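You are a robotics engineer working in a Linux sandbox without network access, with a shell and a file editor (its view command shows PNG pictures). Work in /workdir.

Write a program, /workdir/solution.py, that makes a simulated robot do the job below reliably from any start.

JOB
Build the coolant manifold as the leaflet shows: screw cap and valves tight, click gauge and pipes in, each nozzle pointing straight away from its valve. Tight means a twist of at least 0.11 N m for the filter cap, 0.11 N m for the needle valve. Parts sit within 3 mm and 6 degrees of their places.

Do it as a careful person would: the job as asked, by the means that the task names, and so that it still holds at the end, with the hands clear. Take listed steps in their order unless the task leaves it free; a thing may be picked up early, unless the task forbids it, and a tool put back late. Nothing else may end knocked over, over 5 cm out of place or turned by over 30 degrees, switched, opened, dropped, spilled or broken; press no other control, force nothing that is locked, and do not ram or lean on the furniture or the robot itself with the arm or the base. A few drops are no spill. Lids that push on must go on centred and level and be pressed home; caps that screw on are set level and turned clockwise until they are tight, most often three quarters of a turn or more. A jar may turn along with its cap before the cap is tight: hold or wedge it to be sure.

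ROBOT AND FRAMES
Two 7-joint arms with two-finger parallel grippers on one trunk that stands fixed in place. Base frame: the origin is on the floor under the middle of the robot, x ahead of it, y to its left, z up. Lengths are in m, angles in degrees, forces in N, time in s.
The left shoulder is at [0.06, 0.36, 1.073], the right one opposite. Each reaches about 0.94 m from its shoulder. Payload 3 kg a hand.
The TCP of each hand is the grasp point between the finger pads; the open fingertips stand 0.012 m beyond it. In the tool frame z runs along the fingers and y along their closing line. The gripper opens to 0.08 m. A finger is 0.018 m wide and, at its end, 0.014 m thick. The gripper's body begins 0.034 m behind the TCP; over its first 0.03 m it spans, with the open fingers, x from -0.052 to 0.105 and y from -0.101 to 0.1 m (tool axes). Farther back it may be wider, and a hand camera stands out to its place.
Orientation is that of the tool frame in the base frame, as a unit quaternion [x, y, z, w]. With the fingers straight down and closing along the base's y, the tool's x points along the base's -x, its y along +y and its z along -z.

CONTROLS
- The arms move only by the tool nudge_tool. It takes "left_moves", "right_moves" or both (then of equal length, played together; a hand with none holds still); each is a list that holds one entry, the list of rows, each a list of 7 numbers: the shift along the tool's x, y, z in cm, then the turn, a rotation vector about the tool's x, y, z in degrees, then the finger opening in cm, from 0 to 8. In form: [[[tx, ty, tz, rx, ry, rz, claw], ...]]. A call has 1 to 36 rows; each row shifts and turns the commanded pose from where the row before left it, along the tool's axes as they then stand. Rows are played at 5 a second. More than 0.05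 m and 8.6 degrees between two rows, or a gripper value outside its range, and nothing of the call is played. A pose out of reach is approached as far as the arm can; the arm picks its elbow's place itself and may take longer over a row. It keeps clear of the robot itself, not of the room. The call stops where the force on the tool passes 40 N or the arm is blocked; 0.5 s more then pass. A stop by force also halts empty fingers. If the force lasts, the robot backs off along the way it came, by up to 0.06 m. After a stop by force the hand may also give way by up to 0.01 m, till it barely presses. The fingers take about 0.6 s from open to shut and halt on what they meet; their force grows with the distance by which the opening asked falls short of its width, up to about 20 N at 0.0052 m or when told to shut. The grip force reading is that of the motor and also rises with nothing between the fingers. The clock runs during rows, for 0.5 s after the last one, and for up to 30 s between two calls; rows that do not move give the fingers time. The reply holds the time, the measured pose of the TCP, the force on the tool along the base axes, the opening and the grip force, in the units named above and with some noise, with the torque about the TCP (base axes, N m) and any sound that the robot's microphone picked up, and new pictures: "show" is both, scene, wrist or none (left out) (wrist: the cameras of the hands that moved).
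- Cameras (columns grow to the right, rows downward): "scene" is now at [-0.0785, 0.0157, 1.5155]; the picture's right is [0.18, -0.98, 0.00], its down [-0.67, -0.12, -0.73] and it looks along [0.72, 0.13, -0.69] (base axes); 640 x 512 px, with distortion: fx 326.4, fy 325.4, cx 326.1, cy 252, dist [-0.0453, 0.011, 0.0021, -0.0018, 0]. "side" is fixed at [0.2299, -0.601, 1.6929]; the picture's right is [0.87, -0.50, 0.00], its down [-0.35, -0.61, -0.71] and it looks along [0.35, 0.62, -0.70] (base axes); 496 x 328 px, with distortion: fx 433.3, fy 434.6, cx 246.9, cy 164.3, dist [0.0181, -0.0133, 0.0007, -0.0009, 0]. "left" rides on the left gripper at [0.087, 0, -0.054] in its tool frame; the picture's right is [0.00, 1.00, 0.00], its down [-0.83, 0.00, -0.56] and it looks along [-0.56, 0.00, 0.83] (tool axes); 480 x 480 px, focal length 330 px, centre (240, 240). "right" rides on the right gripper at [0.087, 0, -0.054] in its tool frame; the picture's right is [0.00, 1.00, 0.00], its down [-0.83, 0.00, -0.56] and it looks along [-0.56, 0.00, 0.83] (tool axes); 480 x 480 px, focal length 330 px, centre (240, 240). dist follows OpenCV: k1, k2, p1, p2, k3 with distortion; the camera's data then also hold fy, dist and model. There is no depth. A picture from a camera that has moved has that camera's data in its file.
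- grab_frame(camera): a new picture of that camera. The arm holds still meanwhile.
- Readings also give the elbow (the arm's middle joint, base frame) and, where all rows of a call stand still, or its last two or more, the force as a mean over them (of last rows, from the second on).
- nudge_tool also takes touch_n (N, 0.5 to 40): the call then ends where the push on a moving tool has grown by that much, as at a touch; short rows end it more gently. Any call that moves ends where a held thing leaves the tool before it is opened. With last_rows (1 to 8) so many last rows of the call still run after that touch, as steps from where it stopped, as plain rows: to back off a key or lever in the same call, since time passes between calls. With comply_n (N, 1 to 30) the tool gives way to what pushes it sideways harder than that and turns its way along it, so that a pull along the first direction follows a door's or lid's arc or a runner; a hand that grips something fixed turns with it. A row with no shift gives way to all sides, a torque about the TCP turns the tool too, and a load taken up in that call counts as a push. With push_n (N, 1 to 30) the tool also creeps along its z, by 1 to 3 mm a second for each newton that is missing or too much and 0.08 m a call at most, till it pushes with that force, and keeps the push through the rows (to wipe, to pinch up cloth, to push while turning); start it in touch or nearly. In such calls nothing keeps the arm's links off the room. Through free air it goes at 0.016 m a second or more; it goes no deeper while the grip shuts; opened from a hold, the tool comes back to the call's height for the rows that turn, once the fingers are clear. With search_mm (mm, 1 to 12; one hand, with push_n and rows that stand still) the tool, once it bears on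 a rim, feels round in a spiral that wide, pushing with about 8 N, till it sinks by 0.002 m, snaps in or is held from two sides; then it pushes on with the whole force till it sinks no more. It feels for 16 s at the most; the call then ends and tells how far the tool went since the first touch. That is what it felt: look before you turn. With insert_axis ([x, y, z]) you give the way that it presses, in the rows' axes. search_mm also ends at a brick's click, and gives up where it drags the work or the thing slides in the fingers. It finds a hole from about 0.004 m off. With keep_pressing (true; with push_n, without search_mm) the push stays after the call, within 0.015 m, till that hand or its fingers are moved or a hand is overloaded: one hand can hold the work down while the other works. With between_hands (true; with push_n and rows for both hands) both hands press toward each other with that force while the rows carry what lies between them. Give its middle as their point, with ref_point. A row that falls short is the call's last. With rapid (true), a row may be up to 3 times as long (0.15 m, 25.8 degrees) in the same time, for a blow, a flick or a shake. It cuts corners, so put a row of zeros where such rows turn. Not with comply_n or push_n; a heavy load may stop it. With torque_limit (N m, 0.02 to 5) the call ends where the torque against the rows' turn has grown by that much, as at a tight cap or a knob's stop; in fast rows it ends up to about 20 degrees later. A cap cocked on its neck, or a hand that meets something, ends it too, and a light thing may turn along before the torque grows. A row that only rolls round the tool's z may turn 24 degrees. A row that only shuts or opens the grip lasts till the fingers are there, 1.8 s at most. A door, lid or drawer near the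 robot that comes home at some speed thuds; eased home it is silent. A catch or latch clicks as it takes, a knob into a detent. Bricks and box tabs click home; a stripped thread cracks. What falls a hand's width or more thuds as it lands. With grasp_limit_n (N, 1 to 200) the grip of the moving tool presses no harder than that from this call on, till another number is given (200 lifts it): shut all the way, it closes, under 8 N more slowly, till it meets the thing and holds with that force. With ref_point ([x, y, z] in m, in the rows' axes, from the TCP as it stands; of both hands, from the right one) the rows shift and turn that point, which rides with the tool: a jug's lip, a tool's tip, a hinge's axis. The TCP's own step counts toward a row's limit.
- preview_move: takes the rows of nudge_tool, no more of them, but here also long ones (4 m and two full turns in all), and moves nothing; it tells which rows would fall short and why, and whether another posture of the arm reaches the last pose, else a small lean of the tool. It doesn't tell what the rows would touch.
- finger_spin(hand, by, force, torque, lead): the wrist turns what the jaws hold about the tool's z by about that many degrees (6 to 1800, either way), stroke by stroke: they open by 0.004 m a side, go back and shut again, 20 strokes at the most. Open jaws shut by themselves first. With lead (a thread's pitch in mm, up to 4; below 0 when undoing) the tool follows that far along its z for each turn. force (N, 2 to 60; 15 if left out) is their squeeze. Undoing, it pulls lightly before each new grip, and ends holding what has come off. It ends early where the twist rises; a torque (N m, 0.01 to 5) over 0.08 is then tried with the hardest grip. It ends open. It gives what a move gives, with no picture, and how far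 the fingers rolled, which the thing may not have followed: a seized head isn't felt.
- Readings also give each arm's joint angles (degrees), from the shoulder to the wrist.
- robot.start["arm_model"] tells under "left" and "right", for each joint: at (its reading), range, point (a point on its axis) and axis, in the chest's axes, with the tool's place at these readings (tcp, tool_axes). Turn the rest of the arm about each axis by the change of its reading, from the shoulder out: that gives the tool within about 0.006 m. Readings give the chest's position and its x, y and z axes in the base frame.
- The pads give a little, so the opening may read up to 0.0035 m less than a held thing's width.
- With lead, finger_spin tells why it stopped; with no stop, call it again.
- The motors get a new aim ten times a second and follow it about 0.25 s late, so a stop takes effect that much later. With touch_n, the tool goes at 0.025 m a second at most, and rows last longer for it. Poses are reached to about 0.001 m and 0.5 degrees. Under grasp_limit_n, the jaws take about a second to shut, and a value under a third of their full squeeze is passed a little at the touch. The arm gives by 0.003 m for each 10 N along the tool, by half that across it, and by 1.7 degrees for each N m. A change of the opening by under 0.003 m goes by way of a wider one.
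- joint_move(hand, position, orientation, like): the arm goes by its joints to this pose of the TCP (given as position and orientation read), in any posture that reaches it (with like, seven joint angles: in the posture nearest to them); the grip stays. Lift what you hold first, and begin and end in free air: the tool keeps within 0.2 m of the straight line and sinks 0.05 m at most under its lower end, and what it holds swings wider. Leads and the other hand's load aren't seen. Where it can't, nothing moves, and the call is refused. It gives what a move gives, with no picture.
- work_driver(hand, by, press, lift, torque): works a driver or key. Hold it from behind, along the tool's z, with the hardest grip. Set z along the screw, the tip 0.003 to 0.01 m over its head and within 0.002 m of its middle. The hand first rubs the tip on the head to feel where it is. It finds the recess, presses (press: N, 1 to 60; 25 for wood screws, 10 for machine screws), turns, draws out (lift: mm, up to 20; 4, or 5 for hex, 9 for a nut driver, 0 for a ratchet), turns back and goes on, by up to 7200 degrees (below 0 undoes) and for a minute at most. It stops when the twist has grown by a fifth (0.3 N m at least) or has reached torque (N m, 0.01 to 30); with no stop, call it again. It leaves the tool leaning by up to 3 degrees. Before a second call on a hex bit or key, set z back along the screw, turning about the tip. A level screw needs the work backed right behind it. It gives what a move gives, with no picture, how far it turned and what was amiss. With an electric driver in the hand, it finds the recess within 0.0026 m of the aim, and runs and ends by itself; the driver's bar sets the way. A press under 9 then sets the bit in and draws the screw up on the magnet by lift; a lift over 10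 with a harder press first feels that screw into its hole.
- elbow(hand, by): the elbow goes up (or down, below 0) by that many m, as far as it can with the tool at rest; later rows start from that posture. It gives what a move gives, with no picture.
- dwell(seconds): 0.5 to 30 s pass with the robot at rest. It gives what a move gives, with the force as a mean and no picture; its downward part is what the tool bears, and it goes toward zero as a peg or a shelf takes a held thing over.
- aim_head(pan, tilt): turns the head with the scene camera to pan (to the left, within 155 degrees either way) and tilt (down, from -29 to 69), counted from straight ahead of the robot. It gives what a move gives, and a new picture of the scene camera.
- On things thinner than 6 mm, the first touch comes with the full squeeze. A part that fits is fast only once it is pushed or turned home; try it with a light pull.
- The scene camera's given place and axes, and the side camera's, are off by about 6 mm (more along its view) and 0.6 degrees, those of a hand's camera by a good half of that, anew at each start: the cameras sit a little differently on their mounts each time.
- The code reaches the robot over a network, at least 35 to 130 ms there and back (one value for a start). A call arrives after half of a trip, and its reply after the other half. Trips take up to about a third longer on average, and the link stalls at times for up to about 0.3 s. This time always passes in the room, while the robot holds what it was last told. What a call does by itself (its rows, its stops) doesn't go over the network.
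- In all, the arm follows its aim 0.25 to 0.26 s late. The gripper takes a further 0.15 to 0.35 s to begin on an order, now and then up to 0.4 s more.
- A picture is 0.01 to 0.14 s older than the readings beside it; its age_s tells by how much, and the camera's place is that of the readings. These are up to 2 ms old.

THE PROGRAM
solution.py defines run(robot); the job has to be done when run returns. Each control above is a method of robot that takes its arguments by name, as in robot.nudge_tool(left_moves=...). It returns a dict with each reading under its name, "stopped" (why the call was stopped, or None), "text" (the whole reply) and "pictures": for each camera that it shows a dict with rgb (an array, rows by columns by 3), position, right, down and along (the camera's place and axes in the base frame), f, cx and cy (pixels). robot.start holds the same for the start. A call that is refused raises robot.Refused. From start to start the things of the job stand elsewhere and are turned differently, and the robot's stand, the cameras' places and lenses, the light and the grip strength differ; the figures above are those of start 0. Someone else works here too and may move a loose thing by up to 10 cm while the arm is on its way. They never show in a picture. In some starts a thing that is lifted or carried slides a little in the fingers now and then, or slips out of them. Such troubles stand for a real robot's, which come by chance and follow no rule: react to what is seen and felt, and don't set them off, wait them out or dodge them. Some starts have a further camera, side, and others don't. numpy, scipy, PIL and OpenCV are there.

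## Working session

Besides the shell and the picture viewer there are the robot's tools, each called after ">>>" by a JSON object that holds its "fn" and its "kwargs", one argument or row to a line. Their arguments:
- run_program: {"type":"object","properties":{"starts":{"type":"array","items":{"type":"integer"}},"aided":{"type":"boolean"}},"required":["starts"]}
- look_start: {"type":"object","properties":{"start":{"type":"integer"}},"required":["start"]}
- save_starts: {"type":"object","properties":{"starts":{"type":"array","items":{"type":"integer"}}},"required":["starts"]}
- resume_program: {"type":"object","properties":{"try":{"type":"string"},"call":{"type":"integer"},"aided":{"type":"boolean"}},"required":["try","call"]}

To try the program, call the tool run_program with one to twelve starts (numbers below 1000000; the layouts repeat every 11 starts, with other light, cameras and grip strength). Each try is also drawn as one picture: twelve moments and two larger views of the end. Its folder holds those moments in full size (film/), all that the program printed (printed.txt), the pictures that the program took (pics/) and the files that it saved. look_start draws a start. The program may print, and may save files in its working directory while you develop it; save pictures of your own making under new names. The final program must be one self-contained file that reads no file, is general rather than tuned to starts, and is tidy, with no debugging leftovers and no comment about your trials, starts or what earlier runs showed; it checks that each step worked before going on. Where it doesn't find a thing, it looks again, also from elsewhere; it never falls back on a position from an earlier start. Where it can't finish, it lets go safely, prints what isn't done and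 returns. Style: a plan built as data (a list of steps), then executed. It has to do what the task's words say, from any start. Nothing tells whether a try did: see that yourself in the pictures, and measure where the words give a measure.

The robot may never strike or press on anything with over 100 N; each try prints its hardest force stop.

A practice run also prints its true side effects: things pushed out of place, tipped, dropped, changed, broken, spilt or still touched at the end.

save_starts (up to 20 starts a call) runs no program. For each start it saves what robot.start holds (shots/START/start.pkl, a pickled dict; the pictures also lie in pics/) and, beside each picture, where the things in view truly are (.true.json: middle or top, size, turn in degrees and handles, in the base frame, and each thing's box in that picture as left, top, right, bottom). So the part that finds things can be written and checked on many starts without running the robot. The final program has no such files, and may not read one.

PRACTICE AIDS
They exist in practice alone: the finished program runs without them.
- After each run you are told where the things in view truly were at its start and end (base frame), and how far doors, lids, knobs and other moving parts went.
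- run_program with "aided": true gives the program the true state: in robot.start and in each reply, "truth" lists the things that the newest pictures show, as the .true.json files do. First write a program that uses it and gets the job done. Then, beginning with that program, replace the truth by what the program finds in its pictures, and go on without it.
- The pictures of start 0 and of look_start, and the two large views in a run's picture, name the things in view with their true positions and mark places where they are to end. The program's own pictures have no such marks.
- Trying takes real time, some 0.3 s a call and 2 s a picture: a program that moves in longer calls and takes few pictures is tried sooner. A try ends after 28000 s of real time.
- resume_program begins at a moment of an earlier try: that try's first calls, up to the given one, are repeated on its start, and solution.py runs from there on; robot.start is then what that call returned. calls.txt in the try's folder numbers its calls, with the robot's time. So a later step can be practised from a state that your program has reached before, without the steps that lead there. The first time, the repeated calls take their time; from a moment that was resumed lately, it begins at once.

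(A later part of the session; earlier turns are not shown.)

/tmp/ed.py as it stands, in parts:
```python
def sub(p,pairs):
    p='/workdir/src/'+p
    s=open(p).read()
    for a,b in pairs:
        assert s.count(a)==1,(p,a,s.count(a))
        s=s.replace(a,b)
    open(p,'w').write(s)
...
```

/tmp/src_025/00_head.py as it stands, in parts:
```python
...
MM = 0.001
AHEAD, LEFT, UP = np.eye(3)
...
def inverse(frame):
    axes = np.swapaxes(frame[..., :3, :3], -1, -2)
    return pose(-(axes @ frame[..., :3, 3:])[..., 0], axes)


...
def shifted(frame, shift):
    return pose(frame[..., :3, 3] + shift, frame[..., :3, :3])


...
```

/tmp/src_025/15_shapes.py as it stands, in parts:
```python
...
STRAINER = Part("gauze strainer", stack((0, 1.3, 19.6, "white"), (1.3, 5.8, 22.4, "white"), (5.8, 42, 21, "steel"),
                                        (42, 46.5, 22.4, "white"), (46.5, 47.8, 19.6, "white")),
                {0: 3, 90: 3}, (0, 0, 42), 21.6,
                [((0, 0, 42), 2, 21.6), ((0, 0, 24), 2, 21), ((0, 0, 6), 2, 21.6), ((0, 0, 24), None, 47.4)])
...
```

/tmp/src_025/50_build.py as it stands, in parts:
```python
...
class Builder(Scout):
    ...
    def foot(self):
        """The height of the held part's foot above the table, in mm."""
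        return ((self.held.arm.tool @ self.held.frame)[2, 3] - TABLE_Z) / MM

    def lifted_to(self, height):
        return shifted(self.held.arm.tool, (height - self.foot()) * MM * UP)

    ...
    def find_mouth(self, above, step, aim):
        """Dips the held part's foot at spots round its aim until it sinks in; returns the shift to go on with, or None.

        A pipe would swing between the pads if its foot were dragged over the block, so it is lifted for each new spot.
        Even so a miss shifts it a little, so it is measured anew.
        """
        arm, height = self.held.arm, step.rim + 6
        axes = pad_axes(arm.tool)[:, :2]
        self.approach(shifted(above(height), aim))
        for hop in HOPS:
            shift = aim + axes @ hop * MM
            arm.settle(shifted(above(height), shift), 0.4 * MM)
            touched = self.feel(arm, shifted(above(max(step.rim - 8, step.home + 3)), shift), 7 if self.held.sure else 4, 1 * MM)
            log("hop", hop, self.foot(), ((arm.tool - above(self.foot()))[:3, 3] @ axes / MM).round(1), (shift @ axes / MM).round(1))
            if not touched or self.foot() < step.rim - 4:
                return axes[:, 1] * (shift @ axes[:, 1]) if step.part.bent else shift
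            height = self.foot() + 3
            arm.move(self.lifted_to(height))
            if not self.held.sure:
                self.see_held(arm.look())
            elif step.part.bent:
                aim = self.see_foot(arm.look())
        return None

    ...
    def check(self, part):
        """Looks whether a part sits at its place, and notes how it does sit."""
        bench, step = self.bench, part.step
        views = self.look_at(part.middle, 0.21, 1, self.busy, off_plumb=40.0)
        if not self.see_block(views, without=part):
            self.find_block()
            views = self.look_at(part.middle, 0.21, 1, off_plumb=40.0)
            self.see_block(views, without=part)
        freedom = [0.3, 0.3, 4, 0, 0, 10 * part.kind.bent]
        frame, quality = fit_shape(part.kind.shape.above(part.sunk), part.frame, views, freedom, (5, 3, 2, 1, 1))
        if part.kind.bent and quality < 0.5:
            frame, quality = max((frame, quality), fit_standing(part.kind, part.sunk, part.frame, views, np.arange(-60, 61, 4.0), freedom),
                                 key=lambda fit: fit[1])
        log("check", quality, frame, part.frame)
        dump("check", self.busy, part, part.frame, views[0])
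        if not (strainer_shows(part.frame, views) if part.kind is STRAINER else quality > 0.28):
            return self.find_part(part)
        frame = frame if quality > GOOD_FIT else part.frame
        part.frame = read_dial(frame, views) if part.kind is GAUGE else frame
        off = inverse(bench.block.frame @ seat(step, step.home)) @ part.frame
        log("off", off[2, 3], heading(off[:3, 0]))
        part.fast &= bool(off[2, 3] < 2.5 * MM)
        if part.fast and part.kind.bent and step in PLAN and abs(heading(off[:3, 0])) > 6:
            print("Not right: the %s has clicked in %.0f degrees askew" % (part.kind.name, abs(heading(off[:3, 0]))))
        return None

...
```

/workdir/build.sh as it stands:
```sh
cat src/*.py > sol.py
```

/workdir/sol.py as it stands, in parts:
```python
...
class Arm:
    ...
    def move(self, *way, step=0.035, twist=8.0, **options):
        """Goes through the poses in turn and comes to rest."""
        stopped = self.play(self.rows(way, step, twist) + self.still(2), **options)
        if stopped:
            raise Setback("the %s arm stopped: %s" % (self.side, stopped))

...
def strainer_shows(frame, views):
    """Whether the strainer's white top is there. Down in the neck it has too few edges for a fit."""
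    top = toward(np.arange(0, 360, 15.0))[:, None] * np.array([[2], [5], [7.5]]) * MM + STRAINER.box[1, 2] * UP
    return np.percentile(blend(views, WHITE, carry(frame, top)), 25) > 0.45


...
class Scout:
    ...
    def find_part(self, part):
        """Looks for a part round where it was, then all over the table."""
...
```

View /tmp/a.png

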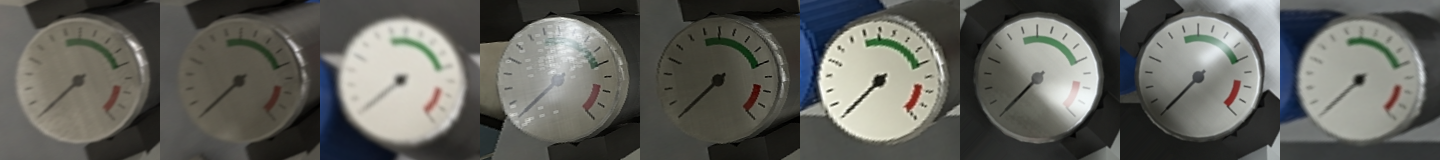

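```bash
cd /workdir; awk '/Done: screw the third/{on=1} /Done: click the short/{on=0} on' runs/025_start108/log.txt | grep -v "go joints" | cut -c1-130 | grep -v feel | head -70
```

```text
 960 Done: screw the third valve in
 962 go left [647.5 235.6 877.0 y62.4 t180.0] [876] 1
 964 elbow [-9.0, 26.0, 21.0, 116.0, -14.0, 41.0, -96.0] 832
 965 ELBOW [-9.0, 26.0, 21.0, 116.0, -14.0, 41.0, -96.0] None 833
 966 pressure gauge 0.528 [644.6 230.4 740.0 y0.0 t0.0] [644.2 229.3 740.0 y0.0 t0.0]
 966 go left [644.6 230.4 831.5 y165.0 t180.0] [831] 1
 970 pressure gauge 0.547 [643.5 230.2 740.0 y144.0 t0.0] [644.6 230.4 740.0 y144.0 t0.0]
 970 grasp 3.76e-09 left 0 True 0.0392
 979 closed 0.792 0.039 41 [0.3, 0.1, -0.0] 0.11
 981 go left [683.7 38.7 841.8 y-114.7 t180.0] [807, 807, 807, 807, 826, 857, 872] 20
 990 held 0.619 0.792 [0.1, -0.1, -0.0] 8.54e-07
 990 block 0.662 [654.8 11.0 740.0 y-136.8 t0.0] [654.5 11.5 740.0 y-136.9 t0.0]
 997 hop (0, 0) 21.7 [-0.3, 0.7] [0.0, 0.0]
 999 down 18.9 0
 999 in 18.9 snap
1001 go left [644.2 45.2 907.1 y-161.6 t168.0] [907] 1
1005 block 0.642 [654.8 11.5 740.0 y-136.7 t0.0] [654.8 11.0 740.0 y-136.8 t0.0]
1005 check 0.525 [684.2 38.8 758.1 y-136.7 t0.0] [684.0 38.9 758.0 y-136.7 t0.0]
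1005 off 9.64e-05 -6
1005 Done: click the gauge in
1005 go left [605.9 65.4 1030.0 y-162.2 t180.0] [1030] 1
1009 go swing [-65.0, 7.0, -4.0, 102.0, 0.0, 71.0, -45.0] None 877
1011 go swing [30.0, 14.0, 2.0, 106.0, -0.0, 60.0, 30.0] None 880
1011 go right [668.9 22.2 852.4 y-177.8 t180.0] [852] 1
1014 go right [665.3 24.8 852.4 y-72.8 t180.0] [852] 1
1016 elbow [17.0, 47.0, 20.0, 84.0, -19.0, 52.0, -64.0] 887
1016 ELBOW [27.0, 45.0, 7.0, 85.0, -7.0, 51.0, -71.0] None 888
1017 go right [663.8 20.6 852.4 y32.2 t180.0] [852] 1
1020 elbow [11.0, 48.0, 27.0, 85.0, -25.0, 53.0, -166.0] 892
1022 ELBOW [18.0, 46.0, 18.0, 86.0, -16.0, 51.0, -172.0] None 893
1024 calibrate right 3 3
1025 block 0.629 [654.6 11.4 740.0 y-137.2 t0.0] [654.8 11.5 740.0 y-136.7 t0.0]
1025 go right [784.9 -181.9 938.2 y-104.1 t180.0] [938] 1
1029 short nozzle pipe 0.514 [773.2 -137.7 745.8 y-33.4 t0.1] [772.9 -138.3 745.8 y-32.6 t0.1]
1029 go right [776.0 -138.1 857.5 y170.6 t160.0] [877, 857] 2
1032 elbow [42.0, 48.0, -28.0, 92.0, 19.0, 28.0, 19.0] 904
1032 ELBOW [39.0, 46.0, -24.0, 92.0, 13.0, 27.0, 23.0] None 904
1034 short nozzle pipe 0.7 [773.8 -137.8 745.7 y-33.1 t0.4] [773.2 -137.7 745.8 y-33.4 t0.1]
1034 grasp 2.38 right 19.8 True 0.0072
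1044 closed 0.626 0.0073 41.4 [1.1, -0.1, 0.0] 0.0269
1047 go right [639.1 23.5 862.9 y-47.2 t159.8] [860, 860, 866, 843, 903, 903, 893, 875] 30
1055 held 0.637 0.626 [0.0, -0.1, -1.9] 0
1056 block 0.627 [654.7 11.2 740.0 y-137.2 t0.0] [654.6 11.4 740.0 y-137.2 t0.0]
1056 foot 0.605 [-0.0, 0.1, 0.0]
1064 hop (0, 0) 27.7 [0.3, -0.2] [0.0, -0.1]
1067 foot 0.434 [-0.3, 0.3, -0.0]
1073 hop (0.7, 0) 27.9 [0.8, -0.8] [1.0, -0.3]
1076 foot 0.444 [-0.3, 0.4, -0.0]
1085 hop (-0.7, 0) 28 [0.2, -0.4] [-0.4, -0.4]
1088 foot 0.429 [-0.5, 0.6, -0.0]
1098 hop (2, 0) 27.2 [3.6, -1.3] [2.5, -0.6]
1101 foot 0.456 [-0.3, 0.3, 0.0]
1112 hop (-2, 0) 28.1 [-1.4, -0.4] [-1.7, -0.3]
1115 foot 0.413 [-0.3, 0.4, 0.0]
1124 hop (0.6, 1.2) 27.7 [1.3, 0.7] [0.9, 0.8]
1126 foot 0.448 [-0.3, 0.5, -0.0]
1138 hop (-0.6, -1.2) 27.9 [-1.1, -2.1] [-0.3, -1.7]
1140 foot 0.414 [-0.2, 0.5, -0.0]
1149 hop (3.4, 0) 26.8 [3.6, -1.1] [3.6, -0.5]
1152 foot 0.503 [-0.1, 0.7, -0.0]
1155 hop (-3.4, 0) 27.9 [-3.0, -1.0] [-3.3, -0.7]
1157 foot 0.363 [-0.3, 0.5, -0.0]
1164 hop (-1, 1.2) 28 [-1.1, 0.7] [-0.7, 0.7]
1167 foot 0.426 [-0.3, 0.7, -0.0]
1177 hop (1, -1.2) 27.8 [0.9, -1.9] [1.3, -1.9]
1180 foot 0.452 [-0.2, 0.6, -0.0]
1185 hop (5, 0) 22 [4.8, -0.6] [5.2, -0.6]
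1193 press None [-2.02, -1.69, 5.36] 
1193 down 9.65 0
1198 press None [-1.94, -4.15, 8.84] snap
```

```bash
cd /workdir; cat > /tmp/e1.py <<'E'
exec(open('/workdir/ed.py').read())
sub('50_build.py',[('''        Even so a miss shifts it a little, so it is measured anew.
''','''        Even so a miss shifts it a little, so it is measured anew, with the touch telling how far down it hangs.
'''),
('''            height = self.foot() + 3
            arm.move(self.lifted_to(height))
''','''            if self.held.sure and self.foot() < step.rim + 3:
                frame = shifted(arm.tool @ self.held.frame, 0.7 * (step.rim - 1 - self.foot()) * MM * UP)
                self.held = self.held._replace(frame=inverse(arm.tool) @ frame)
            height = self.foot() + 3
            arm.move(self.lifted_to(height))
'''),
('''        freedom = [0.3, 0.3, 4, 0, 0, 10 * part.kind.bent]
''','''        if part.kind is STRAINER:
            return None if strainer_shows(part.frame, views) else self.find_part(part)
        freedom = [0.3, 0.3, 4, 0, 0, 10 * part.kind.bent]
'''),
('''        if not (strainer_shows(part.frame, views) if part.kind is STRAINER else quality > 0.28):
''','''        if quality <= 0.28:
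''')])
E
python /tmp/e1.py; sh build.sh; cat src/00_head.py src/15_shapes.py; cat build.sh; python -m pyflakes --version; python -m pycodestyle --version
```

```text
"""Builds the coolant manifold of the leaflet with two arms and their hand cameras.

Lengths are in metres and angles in degrees. A pose is a 4 x 4 matrix in the base frame.
"""
import contextlib
import itertools
import math
from collections import namedtuple

import cv2
import numpy as np
from scipy import ndimage
from scipy.optimize import least_squares
from scipy.spatial import KDTree
from scipy.spatial.transform import Rotation

MM = 0.001
AHEAD, LEFT, UP = np.eye(3)
TABLE_Z = 0.74
TABLE_SIZE = (0.70, 1.20)


class Setback(Exception):
    """A step did not work; the robot can look again and try once more."""


@contextlib.contextmanager
def falling_short():
    """For moves at which it does no harm if the arm doesn't quite get there."""
    try:
        yield
    except Setback as trouble:
        if "out of reach" not in str(trouble):
            raise


# ---------------------------------------------------------------- geometry

def unit(v):
    v = np.asarray(v, float)
    return v / np.maximum(np.linalg.norm(v, axis=-1, keepdims=True), 1e-12)


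def wrap(angle):
    return (angle + 180.0) % 360.0 - 180.0


def ramp(value, low, high):
    return np.clip((value - low) / (high - low), 0.0, 1.0)


def heading(v):
    v = np.asarray(v)
    return np.degrees(np.arctan2(v[..., 1], v[..., 0]))


def toward(angle):
    a = np.radians(angle)
    return np.stack([np.cos(a), np.sin(a), np.zeros_like(a)], -1)


def turn(axis, angle):
    """Rotation matrices about an axis, for one angle or many."""
    vector = np.radians(angle)[..., None] * np.asarray(axis, float)
    return Rotation.from_rotvec(vector.reshape(-1, 3)).as_matrix().reshape(vector.shape[:-1] + (3, 3))


def pose(place=(0, 0, 0), axes=np.eye(3)):
    place, axes = np.asarray(place, float), np.asarray(axes, float)
    out = np.zeros(np.broadcast_shapes(place.shape[:-1], axes.shape[:-2]) + (4, 4))
    out[..., :3, :3], out[..., :3, 3], out[..., 3, 3] = axes, place, 1
    return out


def inverse(frame):
    axes = np.swapaxes(frame[..., :3, :3], -1, -2)
    return pose(-(axes @ frame[..., :3, 3:])[..., 0], axes)


def carry(frame, points):
    """Points given in a frame (or in each of many), as seen from outside."""
    points = np.asarray(points, float)
    if points.ndim == 1:
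        return frame[..., :3, :3] @ points + frame[..., :3, 3]
    return points @ np.swapaxes(frame[..., :3, :3], -1, -2) + frame[..., None, :3, 3]


def shifted(frame, shift):
    return pose(frame[..., :3, 3] + shift, frame[..., :3, :3])


def raised(frame, height):
    return shifted(frame, UP * max(0.0, height - frame[2, 3]))


def pivoted(frame, centre, spin):
    return pose(centre - spin @ centre, spin) @ frame


def combinations(*values):
    return [grid.ravel() for grid in np.meshgrid(*(np.asarray(v, float) for v in values), indexing="ij")]


def angle_between(a, b):
    return np.degrees(np.arccos(np.clip(np.sum(unit(a) * unit(b), -1), -1, 1)))


def swing(a, b):
    """The shortest rotation that takes direction a to direction b."""
    return turn(unit(np.cross(a, b)), angle_between(a, b))


def hand_axes(yaw, lean=0.0, lean_to=None):
    """Fingers down with the camera facing yaw, then leaning toward lean_to (or yaw)."""
    side = toward(np.asarray(yaw if lean_to is None else lean_to, float) - 90.0)
    return turn(side, np.asarray(lean, float)) @ turn(UP, np.asarray(yaw, float)) @ np.diag([-1.0, 1.0, -1.0])


def split_axes(axes):
    """The inverse of hand_axes: the lean as a rotation vector, and the yaw."""
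    lean = swing(-UP, axes[:3, 2])
    return Rotation.from_matrix(lean).as_rotvec(), float(heading(-(lean.T @ axes[:3, 0])))


# ---------------------------------------------------------------- what the things look like

HUES = {"red": (-3, 16), "copper": (-37, 16), "brass": (-74, 18), "blue": (122, 30)}
COLOURS = list(HUES) + ["white", "steel"]
WHITE = COLOURS.index("white")


class Shape:
    """Round rods of one colour each, and the outline of a flat top with its holes.

    A rod is a row of its two ends, its radius and its colour. A mark is a row of a point on an
    outline and the direction to its brighter side.
    """

    def __init__(self, rods=(), marks=()):
        self.rods = np.array(rods, float).reshape(-1, 8)
        self.marks = np.array(marks, float).reshape(-1, 6)
        self.ends = self.rods[:, :6].reshape(-1, 2, 3)
        self.radius, self.colour = self.rods[:, 6], self.rods[:, 7].astype(int)
        self.length = np.linalg.norm(self.ends[:, 1] - self.ends[:, 0], axis=1)
        self.axis = unit(self.ends[:, 1] - self.ends[:, 0])

    def __add__(self, other):
        return Shape(np.vstack([self.rods, other.rods]), np.vstack([self.marks, other.marks]))

    def placed(self, frame):
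        return Shape(np.hstack([carry(frame, self.ends).reshape(-1, 6), self.rods[:, 6:]]),
                     np.hstack([carry(frame, self.marks[:, :3]), self.marks[:, 3:] @ frame[:3, :3].T]))

    def above(self, height):
        """What shows of an upright shape that is sunk to this height."""
        rods = self.rods[self.ends[:, :, 2].max(1) > height + 0.1 * MM].copy()
        rods[:, 2] = np.maximum(rods[:, 2], height)
        return Shape(rods)

    def rims(self, spacing):
        """Points round the ends of the rods, each with its tangent and its rod."""
        rows = [np.zeros((0, 7))]
        for index, (ends, axis, radius) in enumerate(zip(self.ends, self.axis, self.radius)):
            count = int(np.clip(2 * np.pi * radius / spacing, 8, 90))
            spokes = toward(np.arange(count) * 360.0 / count) @ swing(UP + 1e-6 * AHEAD, axis).T
            rows += [np.c_[end + radius * spokes, np.cross(axis, spokes), [index] * count] for end in ends]
        return np.vstack(rows)

    def flanks(self, eye, spacing):
        """Likewise the lines along which an eye's rays graze the rods."""
        rows = [np.zeros((0, 7))]
        for index, (ends, axis, radius) in enumerate(zip(self.ends, self.axis, self.radius)):
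            off = eye - ends[0] - axis * (axis @ (eye - ends[0]))
            near = min(1.0, radius / np.linalg.norm(off))
            count = max(1, round(self.length[index] / spacing * np.linalg.norm(off) / np.linalg.norm(eye - ends[0])))
            line = ends[0] + (np.arange(count)[:, None] + 0.5) / count * (ends[1] - ends[0])
            for side in (-1, 1):
                spoke = near * unit(off) + side * math.sqrt(1 - near * near) * np.cross(axis, unit(off))
                rows.append(np.c_[line + radius * spoke, [axis] * count, [index] * count])
        return np.vstack(rows)

    def cast(self, eye, rays):
        """The first rod that each ray meets, or -1."""
        if not len(self.rods):
            return np.full(len(rays), -1)
        start = eye - self.ends[:, 0]
        height, climb = np.sum(start * self.axis, 1), rays @ self.axis.T + 1e-9
        a = np.maximum(1 - climb ** 2, 1e-9)
        b = rays @ start.T - height * climb
        square = b * b - a * (np.sum(start * start, 1) - height ** 2 - self.radius ** 2)
        root = np.sqrt(np.maximum(square, 0))
        caps = np.stack([-height / climb, (self.length - height) / climb])
        enter, leave = np.maximum((-b - root) / a, caps.min(0)), np.minimum((-b + root) / a, caps.max(0))
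        hit = (square > 0) & (enter < leave) & (enter > 0)
        return np.where(hit.any(1), np.where(hit, enter, np.inf).argmin(1), -1)

    def skin(self, spacing=5 * MM):
        """Points all over the rods, for keeping clear of them."""
        rims = self.rims(spacing)
        points = [self.ends.reshape(-1, 3)]
        for index, length in enumerate(self.length):
            low, high = np.split(rims[rims[:, 6] == index, :3], 2)
            points += [low + share * (high - low) for share in np.linspace(0, 1, 2 + int(length / (2 * spacing)))]
        return np.vstack(points)


def rod(start, end, diameter, colour):
    return [*np.multiply(start, MM), *np.multiply(end, MM), diameter / 2 * MM, COLOURS.index(colour)]


def stack(*layers):
    """Rods on one upright axis, each given as bottom, top, diameter (in mm) and colour."""
    return Shape([rod((0, 0, low), (0, 0, high), diameter, colour) for low, high, diameter, colour in layers])


PIPE_FOOT = stack((0, 20.5, 7.5, "copper"), (20.5, 30.5, 13.6, "brass"))


def pipe_shape(height):
    """A stem with a collar, a bend toward x, and the nozzle."""
    arm, bend = height - 5.6, 18.0
    arc = [(bend * (1 - math.cos(a)), 0, arm - bend * (1 - math.sin(a))) for a in np.linspace(0, math.pi / 2, 6)]
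    way = [(0, 0, 30.5)] + arc + [(38, 0, arm)]
    nozzle = ((38, 43.5, 11.2), (43.5, 50, 7), (50, 53.5, 5.4))
    return (PIPE_FOOT + Shape([rod(a, b, 7.5, "copper") for a, b in zip(way, way[1:])])
            + Shape([rod((a, 0, arm), (b, 0, arm), diameter, "brass") for a, b, diameter in nozzle]))


def hole_marks(place, diameter):
    spokes = toward(np.arange(0, 360, 15.0))
    return Shape(marks=np.hstack([place + spokes * diameter / 2, spokes]))


def plate_marks(size):
    rows = []
    for across, along in ((0, 1), (1, 0)):
        for spot in np.arange(-size[along] / 2 + 8 * MM, size[along] / 2 - 6 * MM, 6 * MM):
            for side in (-1, 1):
                normal = np.eye(3)[across] * side
                rows.append([*(normal * size[across] / 2 + np.eye(3)[along] * spot + UP * size[2]), *-normal])
    return Shape(marks=rows)


class Part:
    """A kind of part. Its frame lies at the middle of its foot, z up its axis.

    rests tells for each tilt at which it can rest on the table which of its rods catches the eye.
    grip is the point where the pads take it as it stands, and width is the opening that then reads (in mm).
    holds is for when it doesn't stand, the best first: a point, the axis that runs through the pads there
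    (None for a hold on its two ends), and the width.
    """

    def __init__(self, name, shape, rests, grip, width, holds):
        self.name, self.shape, self.grip, self.width = name, shape, np.multiply(grip, MM), width * MM
        self.holds = [(np.multiply(point, MM), axis, across * MM) for point, axis, across in holds]
        self.points = shape.skin()
        self.box = np.array([self.points.min(0), self.points.max(0)])
        self.bent = "pipe" in name
        self.rests = [(self.tilted(tilt), key) for tilt, key in rests.items()]

    def tilted(self, tilt):
        """Its frame when it touches the table at a tilt."""
        return pose([0, 0, TABLE_Z - (self.points @ turn(AHEAD, tilt)[2]).min()], turn(AHEAD, tilt))


class Plate:
    """A kind of flat, bright thing. Its frame lies on the table under its middle."""

    def __init__(self, name, size, on_top=Shape(), beside=Shape()):
        self.name, self.size = name, np.array(size) * MM
        self.shape = plate_marks(self.size) + on_top
        xs, ys = (np.linspace(-half, half, int(half / (4 * MM))) for half in self.size[:2] / 2)
        top = np.stack(np.meshgrid(xs, ys, self.size[2:]), -1).reshape(-1, 3)
        self.fittings = (on_top + beside).skin()
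        self.points = np.vstack([top, plate_marks(self.size * [1, 1, 0.5]).marks[:, :3], self.fittings])
        self.box = np.array([self.points.min(0) * [1, 1, 0], self.points.max(0)])


VALVE = Part("needle valve", stack((0, 11, 9.6, "brass"), (11, 19.2, 16.8, "brass"), (19.2, 23.8, 7, "steel"),
                                   (23.8, 35.9, 21.4, "red"), (35.9, 36.8, 18.8, "red")),
             {0: 3, 82: 3, 180: 3}, (0, 0, 27.5), 20.1,
             [((0, 0, 27.5), 2, 20.1), ((0, 0, 11), 2, 15.6), ((0, 0, 18.4), None, 36.3)])
GAUGE = Part("pressure gauge", stack((0, 1.7, 5, "brass"), (1.7, 13.5, 6.6, "brass"), (13.5, 35, 15.4, "brass"),
                                     (35, 50.6, 39.8, "steel"), (50.6, 51.9, 38.4, "white")),
             {0: 4, 64: 2, 90: 2, 180: 2}, (0, 0, 42.5), 39.2,
             [((0, 0, 42.5), 2, 39.2), ((0, 0, 20), 2, 14.4), ((0, 0, 26), None, 50)])
STRAINER = Part("gauze strainer", stack((0, 1.3, 19.6, "white"), (1.3, 5.8, 22.4, "white"), (5.8, 42, 21, "steel"),
                                        (42, 46.5, 22.4, "white"), (46.5, 47.8, 19.6, "white")),
                {0: 3, 90: 3}, (0, 0, 42), 21.6,
                [((0, 0, 42), 2, 21.6), ((0, 0, 24), 2, 21), ((0, 0, 6), 2, 21.6), ((0, 0, 24), None, 47.4)])
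CAP = Part("filter cap", stack((0, 7, 38.6, "blue"), (7, 29.6, 39.6, "blue"), (29.6, 31.6, 35, "blue")),
           {0: 1, 90: 1}, (0, 0, 16), 37.6, [((0, 0, 16), 2, 37.6), ((0, 0, 5), 2, 37.6), ((0, 0, 16), None, 31.2)])
SHORT, MIDDLE, TALL = (Part(name + " nozzle pipe", pipe_shape(height), {93: 1, -93: 1}, (4, 0, height - 13), 7.2,
                            [((0, 0, z), 2, 7.2) for z in [*range(height - 29, 40, -14), 8]]
                            + [((0, 0, 25.5), 2, 12.4), ((26, 0, height - 5.6), 0, 7.2), ((43, 0, height - 5.6), 0, 10.2)])
                       for name, height in (("short", 76), ("middle", 100), ("tall", 126)))

BLOCK_BALANCE = -2.0
BLOCK = Plate("manifold block", (230, 64, 30), Shape([rod((-90, 0, 30), (-90, 0, 37.5), 29, "brass")]),
              Shape([rod((-115, 0, 15), (-146, 0, 15), 15, "brass")]))
PIPE_HOLDER = Plate("pipe holder", (170, 70, 27))
VALVE_HOLDER = Plate("valve holder", (200, 60, 20))
HOLES = {(x, y): hole_marks(np.array([x, y, 29.3]) * MM, 10.5 * MM if y > 0 else 8.6 * MM)
         for x, y in [(-40, 0)] + [(x, y) for x in (3, 50, 97) for y in (18, -18)]}


DIAL_GREEN, DIAL_RED = 64.0, -25.0
cat src/*.py > sol.py
python3.13: No module named pyflakes
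python3.13: No module named pycodestyle
```

```bash
cd /workdir; cat > final.py <<'E'
"""src/*.py without the debug calls -> final_solution.py"""
import ast,glob,re,sys
text=''.join(open(f).read() for f in sorted(glob.glob('src/*.py')) if 'debug' not in f)
lines=text.split('\n'); drop=set()
for n in ast.walk(ast.parse(text)):
    if isinstance(n,ast.Expr) and isinstance(n.value,ast.Call) and getattr(n.value.func,'id','') in('log','dump','snap'):
        drop|=set(range(n.lineno-1,n.end_lineno))
text='\n'.join(l.rstrip() for i,l in enumerate(lines) if i not in drop)
text=re.sub(r'\n{4,}','\n\n\n',text).rstrip()+'\n'
open('final_solution.py','w').write(text)
tree=ast.parse(text)
assert not re.search(r'(?<![.\w])(log|dump|snap)\(',text)
loads={n.id for n in ast.walk(tree) if isinstance(n,ast.Name) and isinstance(n.ctx,ast.Load)}|{n.attr for n in ast.walk(tree) if isinstance(n,ast.Attribute) and isinstance(n.ctx,ast.Load)}
for n in ast.walk(tree):
    if isinstance(n,(ast.FunctionDef,ast.ClassDef)) and n.name not in loads and not n.name.startswith('__') and n.name!='run': print('unused def',n.name)
    if isinstance(n,ast.Attribute) and isinstance(n.ctx,ast.Store) and n.attr not in loads: print('unused attr',n.attr)
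    if isinstance(n,ast.FunctionDef):
        L={m.id for m in ast.walk(n) if isinstance(m,ast.Name) and isinstance(m.ctx,ast.Load)}
        S={m.id for m in ast.walk(n) if isinstance(m,ast.Name) and isinstance(m.ctx,ast.Store)}|{a.arg for a in n.args.args}
        for s in S-L-{'_','self'}: print('unused local',n.name,s)
for n in tree.body:
    if isinstance(n,ast.Assign):
        for m in ast.walk(n.targets[0]):
            if isinstance(m,ast.Name) and m.id not in loads: print('unused global',m.id)
long=[l for l in text.split('\n') if len(l)>120]
print(len(text.split('\n')),'lines;',len(long),'over 120')
if len(sys.argv)>1: print('\n'.join(long))
E
python final.py v
```

```text
unused local block_costs takers
2311 lines; 89 over 120
            cost = (ramp(room, 30, 0) ** 2).sum(1) + ramp(stretch, 0.66, 0.71) ** 2 + 3 * ramp(stretch, 0.695, 0.711) ** 2
                            + [((0, 0, 25.5), 2, 12.4), ((26, 0, height - 5.6), 0, 7.2), ((43, 0, height - 5.6), 0, 10.2)])
        self.hidden = np.float32([shape.cast(self.camera[:3, 3], rays) >= 0 for rays in self.rays(np.dstack([columns, rows]))])
    hue = 2 * ndimage.gaussian_filter1d(np.sum(sample(view.tints, line) * tint[:, None], 2), 1.0, order=1, mode="nearest")
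            step = -np.linalg.solve(jacobian.T * weight @ jacobian + np.eye(len(free)), jacobian.T * weight @ miss + guess)
    slack = np.concatenate([np.full(len(match[3]), max(1.2, 0.7 * MM * view.focal[0] / np.linalg.norm(view.camera[:3, 3] - centre)))
    """Likewise for a held part that may have slid down between the pads, or, if that shows less than expected, tipped."""
        starts = [shifted(pivoted(start, centre, turn(axes[:, 1], tip)), -slide * MM * UP) for slide in slides for tip in tips]
        fits = [fit_shape(shape, frame, [view], freedom, reaches, axes, carry(inverse(frame), centre)) for frame in starts]
    rod_index, spot = np.unravel_index(np.linalg.norm(carry(frame, inner) - view.tool[:3, 3], axis=-1).argmin(), inner.shape[:2])
        inside, outside = (ramp(band / 2 - abs(out + side * band / 2), -self.cell / 2, self.cell / 2) for side in (1, -1))
    outline = np.vstack([np.linspace(a, b, 2 + int(np.linalg.norm(b - a) / 0.01)) for a, b in zip(hull, np.roll(hull, 1, 0))])
                found.append(fit_shape(shape, frame @ pose(axes=turn(UP, flip)), [view], [20, 20, 0, 0, 0, 8], (8, 5, 3, 2, 1)))
    scores = np.array([patch.contrast(blend(views, min(shape.colour[key], WHITE), patch.at(level)), [radius * 1.1, 0], radius)
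            found += [fit_shape(part.shape, frame, near, [8, 8, 0, 0, 0, 15 * lying], (5, 3, 2, 1), pivot=middle) for frame in frames]
        for shift, spin, roll, tries in ((0, 9.0, 0, 4000), (2 * MM, 0.15, 2.0, 1000), (2 * MM, 0.1, 0.2, 600), (1 * MM, 0.05, 0, 600)):
            spins = Rotation.from_rotvec(chance.normal(0, spin, (tries, 3))).as_matrix() @ turn(UP, np.degrees(chance.normal(0, roll, tries)))
            frame = best_turned(shape, frames[lowest(frames, shape.ends[..., None, :].repeat(2, -2)) > 0], near) @ pose(middle)
        found.append(fit_shape(shape, frame @ pose(-middle), near, [5, 5, 5, 10, 10, 10], (6, 4, 3, 2, 1, 1), pivot=middle))
        end = carry(frame, toward(np.arange(0, 360, 10.0))[:, None] * np.arange(2, 16.1, 2)[:, None] * MM + (eye[2] > 0) * CAP.box[1, 2] * UP)
    """A part's frame, turned over if need be. The strainer's ends are alike, so the lower or else the farther is its foot."""
    return fit_shape(shape, best_turned(shape, frame @ pose(axes=turn(UP, yaws)), views), views, freedom, (5, 3, 2, 1, 1))
    holes = max(itertools.permutations((-55, 0, 55), len(kinds)), key=lambda xs: sum(fits[pair][1] for pair in zip(kinds, xs)))
    """The gauge's frame turned to its dial, which the scale's green and red arcs give away unless there is glare on them."""
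    """Where a part that is not held right is let go, short of its click, to be taken anew. The last hole has most room."""
        points = points[np.linalg.norm(points - middle, axis=1) < 0.33 + np.linalg.norm(tools[:, :3, 3] - middle, axis=1).max()]
        shape = sum((marks for hole, marks in HOLES.items() if all(p.step.hole != hole for p in self.mounted())), BLOCK.shape)
        return np.vstack([np.zeros((0, 3))] + [carry(thing.frame, thing.kind.points) for thing in things if thing.frame is not None])
        return np.vstack([self.leaflet, self.points(thing for thing in [self.block] + self.holders + self.parts if thing not in without)])
        return np.min(np.array(TABLE_SIZE) / 2 - abs(carry(inverse(self.table), points.reshape(-1, 3))[:, :2]), 1).reshape(points.shape[:-1])
                    if np.all(abs(carry(inverse(plate.frame), place)[:2]) < plate.kind.size[:2] / 2 + reach)], default=0.0)
        """A test of whether a place is over the table, not behind the leaflet's foot, and not taken by a known thing."""
        taken = np.vstack([self.obstacles(self.block, *self.holders, *without), carry(self.block.frame, BLOCK.fittings)])
                if clear(tools[::4]) and clear(tools) and np.isfinite(arm.model.strain([*tools[1::2], *way[1:]], 2.0)).all():
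            parts, near = tools @ held.frame, tops[box_gap(pose(tops), PLUMB, tools[::3, :3, 3] * [1, 1, 0] + UP) < 0.25]
            lift = np.max([box_lift(tools, hand, near, PART_MARGIN), box_lift(parts, box, near, PART_MARGIN) + SLIDE - PART_MARGIN,
        backs = arm.tool @ pose(-np.array([25, 35, 45, 0] if lean_of(arm.tool) > 56 else [0, 25, 35, 45])[:, None] * MM * UP)
        ways = [np.concatenate([arm.between(arm.tool, back, 4 * MM), shifted(back, np.linspace(0, rise, 12)[:, None] * UP)])
        gaps = [hand_gap(way, arm.width, points).min() * np.isfinite(arm.model.strain(way[::6], 2.0)).all() for way in ways]
        cost = arm.model.strain(tools) + ((angle_between(aim, -UP) - off_plumb) / 20) ** 2 + (lean / 40) ** 2 + 4 * (span - 1)
            for (rank, (point, axis, width)), twist in itertools.product(enumerate(kind.holds[:None if spare else 1]), twists):
                turned = np.array([pivoted(frame, carry(frame, point), turn(UP, angle)) for angle in np.linspace(0, twist, 5)])
                    axes = hand_axes(*combinations(heading(turned[-1, :3, 0]) + np.array([0, 180]), np.arange(-50, 51, 5)))
            yield hand_axes(*combinations(heading(frame[:3, 0]) + np.arange(0, 360, 15), leans)), 0.0, kind.grip, kind.width, frame, 0
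                fine = (hand_gap(tools, opening, own) > 1.5 * MM) & (abs(carry(inverse(tools), grip)).max(1, initial=0) < 10.5 * MM)
                    for cost, tool in zip(base + self.rate(arm, tools, opening, points, 0.045, min(2.5 * MM, play / 2)), tools):
                            in_hand = between_pads(inverse(tool) @ taken, kind) if part.upright else inverse(tool) @ taken
            plans += [(grasp.cost + best, grasp) for grasp, best in zip(own, cost.reshape(len(own), -1).min(1)) if np.isfinite(best)]
        """A few places on the table with room round them, from which the arms get to the step's hole; the best first."""
        return [arm for arm in self.arms if list(self.bare_places(part, step, [arm], bringer)) and (not part.kind.bent or np.isfinite(
        """Where to lay a held part, as flat as its hold allows and turned so that it can be raised from there; or None."""
        fall = body[..., 2].mean(1) - bottom + 0.03 * abs((tools @ held.frame)[:, 2, 2]) + 0.1 * MM * np.hypot(lean, aside)
            onward = pose(carry(frames, kind.holds[0][0]) * [1, 1, 0] + (TABLE_Z + 0.03) * UP, hand_axes(heading(-frames[:, :3, 2]), 24))
            level = np.maximum(spot[:, 2] - TABLE_Z - 6 * MM, 1.5 * MM) if part.kind.bent else 1.5 * MM + self.floor(part.middle, 0.0)
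            for share, things in ((0, np.vstack([points, own])), (0.25, points), (0.5, points), (0.75, points), (1, points)):
                cost[live] += self.rate(arm, there, opening, things, 0.0) / 4 if share else self.rate(arm, there, opening, things, 0.045)
            part = [part for part in loose if part.kind is step.part][sum(s.part is step.part for s in steps[:index]):][:1]
                grasps = [Grasp(cost, arm, None, raising_hold(step.part), None, None, False) for arm, cost in zip(self.arms, detours)]
                others = np.vstack([carry(seat(s, s.home), s.part.points) for s in PLAN[:PLAN.index(step)]] + [BLOCK.points])
                seats = [seat(step, step.home)] if grasps[0].sure else seat(stopover(step), step.rest + 6, np.arange(0, 360, 30.0))
                for which in np.flatnonzero(fits & (lowest(shifted(tools, TABLE_Z * UP), HAND) > 0))[:6 if grasps[0].sure else None]:
                cost = np.min([reach_cost(arm, holes) + min([5.0 if grasps else 0.0] + [g.cost - grasps[0].cost for g in grasps if g.arm is arm])
            total += 30 * ramp(box_gap(frames, BLOCK.box, carry(clear_of.frame, clear_of.kind.points)), 0.12, 0.02)[:, None]
        """Grasps across the block at a frame: the tool poses on the block, and each arm's costs added to those given."""
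        base = (lean / 40) ** 2 + (tilt / 8) ** 2 + (z - 19) / 20 + abs(x - BLOCK_BALANCE) / (40 if len(tilts) > 1 else 6)
                    way = self.route(arm, start, goal, BLOCK.size[1], points, held, min(0.3, (best - own.min()) / RISE_COST))
                        plan = Grasp(best, arm, self.block.frame @ tool, held.frame, BLOCK.size[1], OPEN, True), frame @ tool, served
            for index, aside in itertools.product(np.argsort(cost)[:min(8, np.isfinite(cost).sum())], (0, -25, 25, -50, 50)):
                shifts = toward(arm.model.bearing(self.block.frame[:3, 3]) + 180 + aside) * np.arange(0, 0.091, 0.01)[:, None]
                    best = (gain, (Grasp(cost[index], arm, tool, inverse(tools[index]), BLOCK.size[1], OPEN, False), hands[last]))
    return np.where((distance > 0.36) & (distance < 0.765), 1.5 * ramp(distance, 0.68, 0.765) ** 2 + ramp(distance, 0.5, 0.36), np.inf)
        arm.swing_to(pose((arm.model.shoulder + 0.60 * toward(bearing)) * [1, 1, 0] + 1.12 * UP, hand_axes(bearing - 45 * side)))
        arm.move(*(way or [raised(arm.tool, 0.96), arm.aloft(goal, 0.55), raised(goal, 0.96), goal]), step=0.02 if self.held else 0.035, **guard)
        arms = [self.held.arm] if self.held else [arm] if arm else [a for a in self.arms if self.sightings[a]] or self.arms
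        seen = [sighting for sighting in (sight_block(bench.block_shape(), bench.block.frame, view) for view in views) if sighting]
            frame, quality = fit_shape(old.kind.shape, old.frame, near_views(views, old.middle), [2, 2, 0, 0, 0, 1], (2, 1, 1))
        """Looks which pipes stand in their holder. One that doesn't show keeps its place, so that the hands stay off it."""
        pipes = [part for part in self.bench.parts if part.kind.bent and not part.step and (part.frame is None or part.sunk)]
                frame, quality = fit_shape(PIPE_HOLDER.shape, holder.frame, views, [10, 10, 0, 0, 0, 4], (12, 8, 5, 3, 2, 1))
                for pipe, (frame, quality) in zip(pipes, find_pipes([pipe.kind for pipe in pipes], holder.frame, views)):
            part.frame = read_dial(frame, views, 0.5) if kind is GAUGE and part.upright else right_way_round(kind, frame, views)
HOPS = [(0, 0), (0.7, 0), (-0.7, 0), (2, 0), (-2, 0), (0.6, 1.2), (-0.6, -1.2), (3.4, 0), (-3.4, 0), (-1, 1.2), (1, -1.2),
            spin = part.frame[:3, :3] @ planned[:3, :3].T if kind.bent or not grasp.sure else swing(planned[:3, 2], part.frame[:3, 2])
        in_hand = inverse(view.tool) @ (part.frame if grasp.sure else pivoted(part.frame, carry(part.frame, grip), squared))
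        if "snap" not in arm.heard and not -5 < self.foot() - (step.rest if for_good else step.home) < (4 if for_good else 6):
            touched = self.feel(arm, shifted(above(max(step.rim - 8, step.home + 3)), shift), 7 if self.held.sure else 4, 1 * MM)
        costs = np.array([bench.rate(arm, tools, opening, bench.obstacles(part), HOVER) + 0.5 * (arm is not self.busy) for arm in bench.arms])
            frame, quality = max((frame, quality), fit_standing(part.kind, part.sunk, part.frame, views, np.arange(-60, 61, 4.0), freedom),
        return (own or sorted(loose, key=lambda part: 9 if part.frame is None else np.linalg.norm(part.middle - hole)))[0]
```

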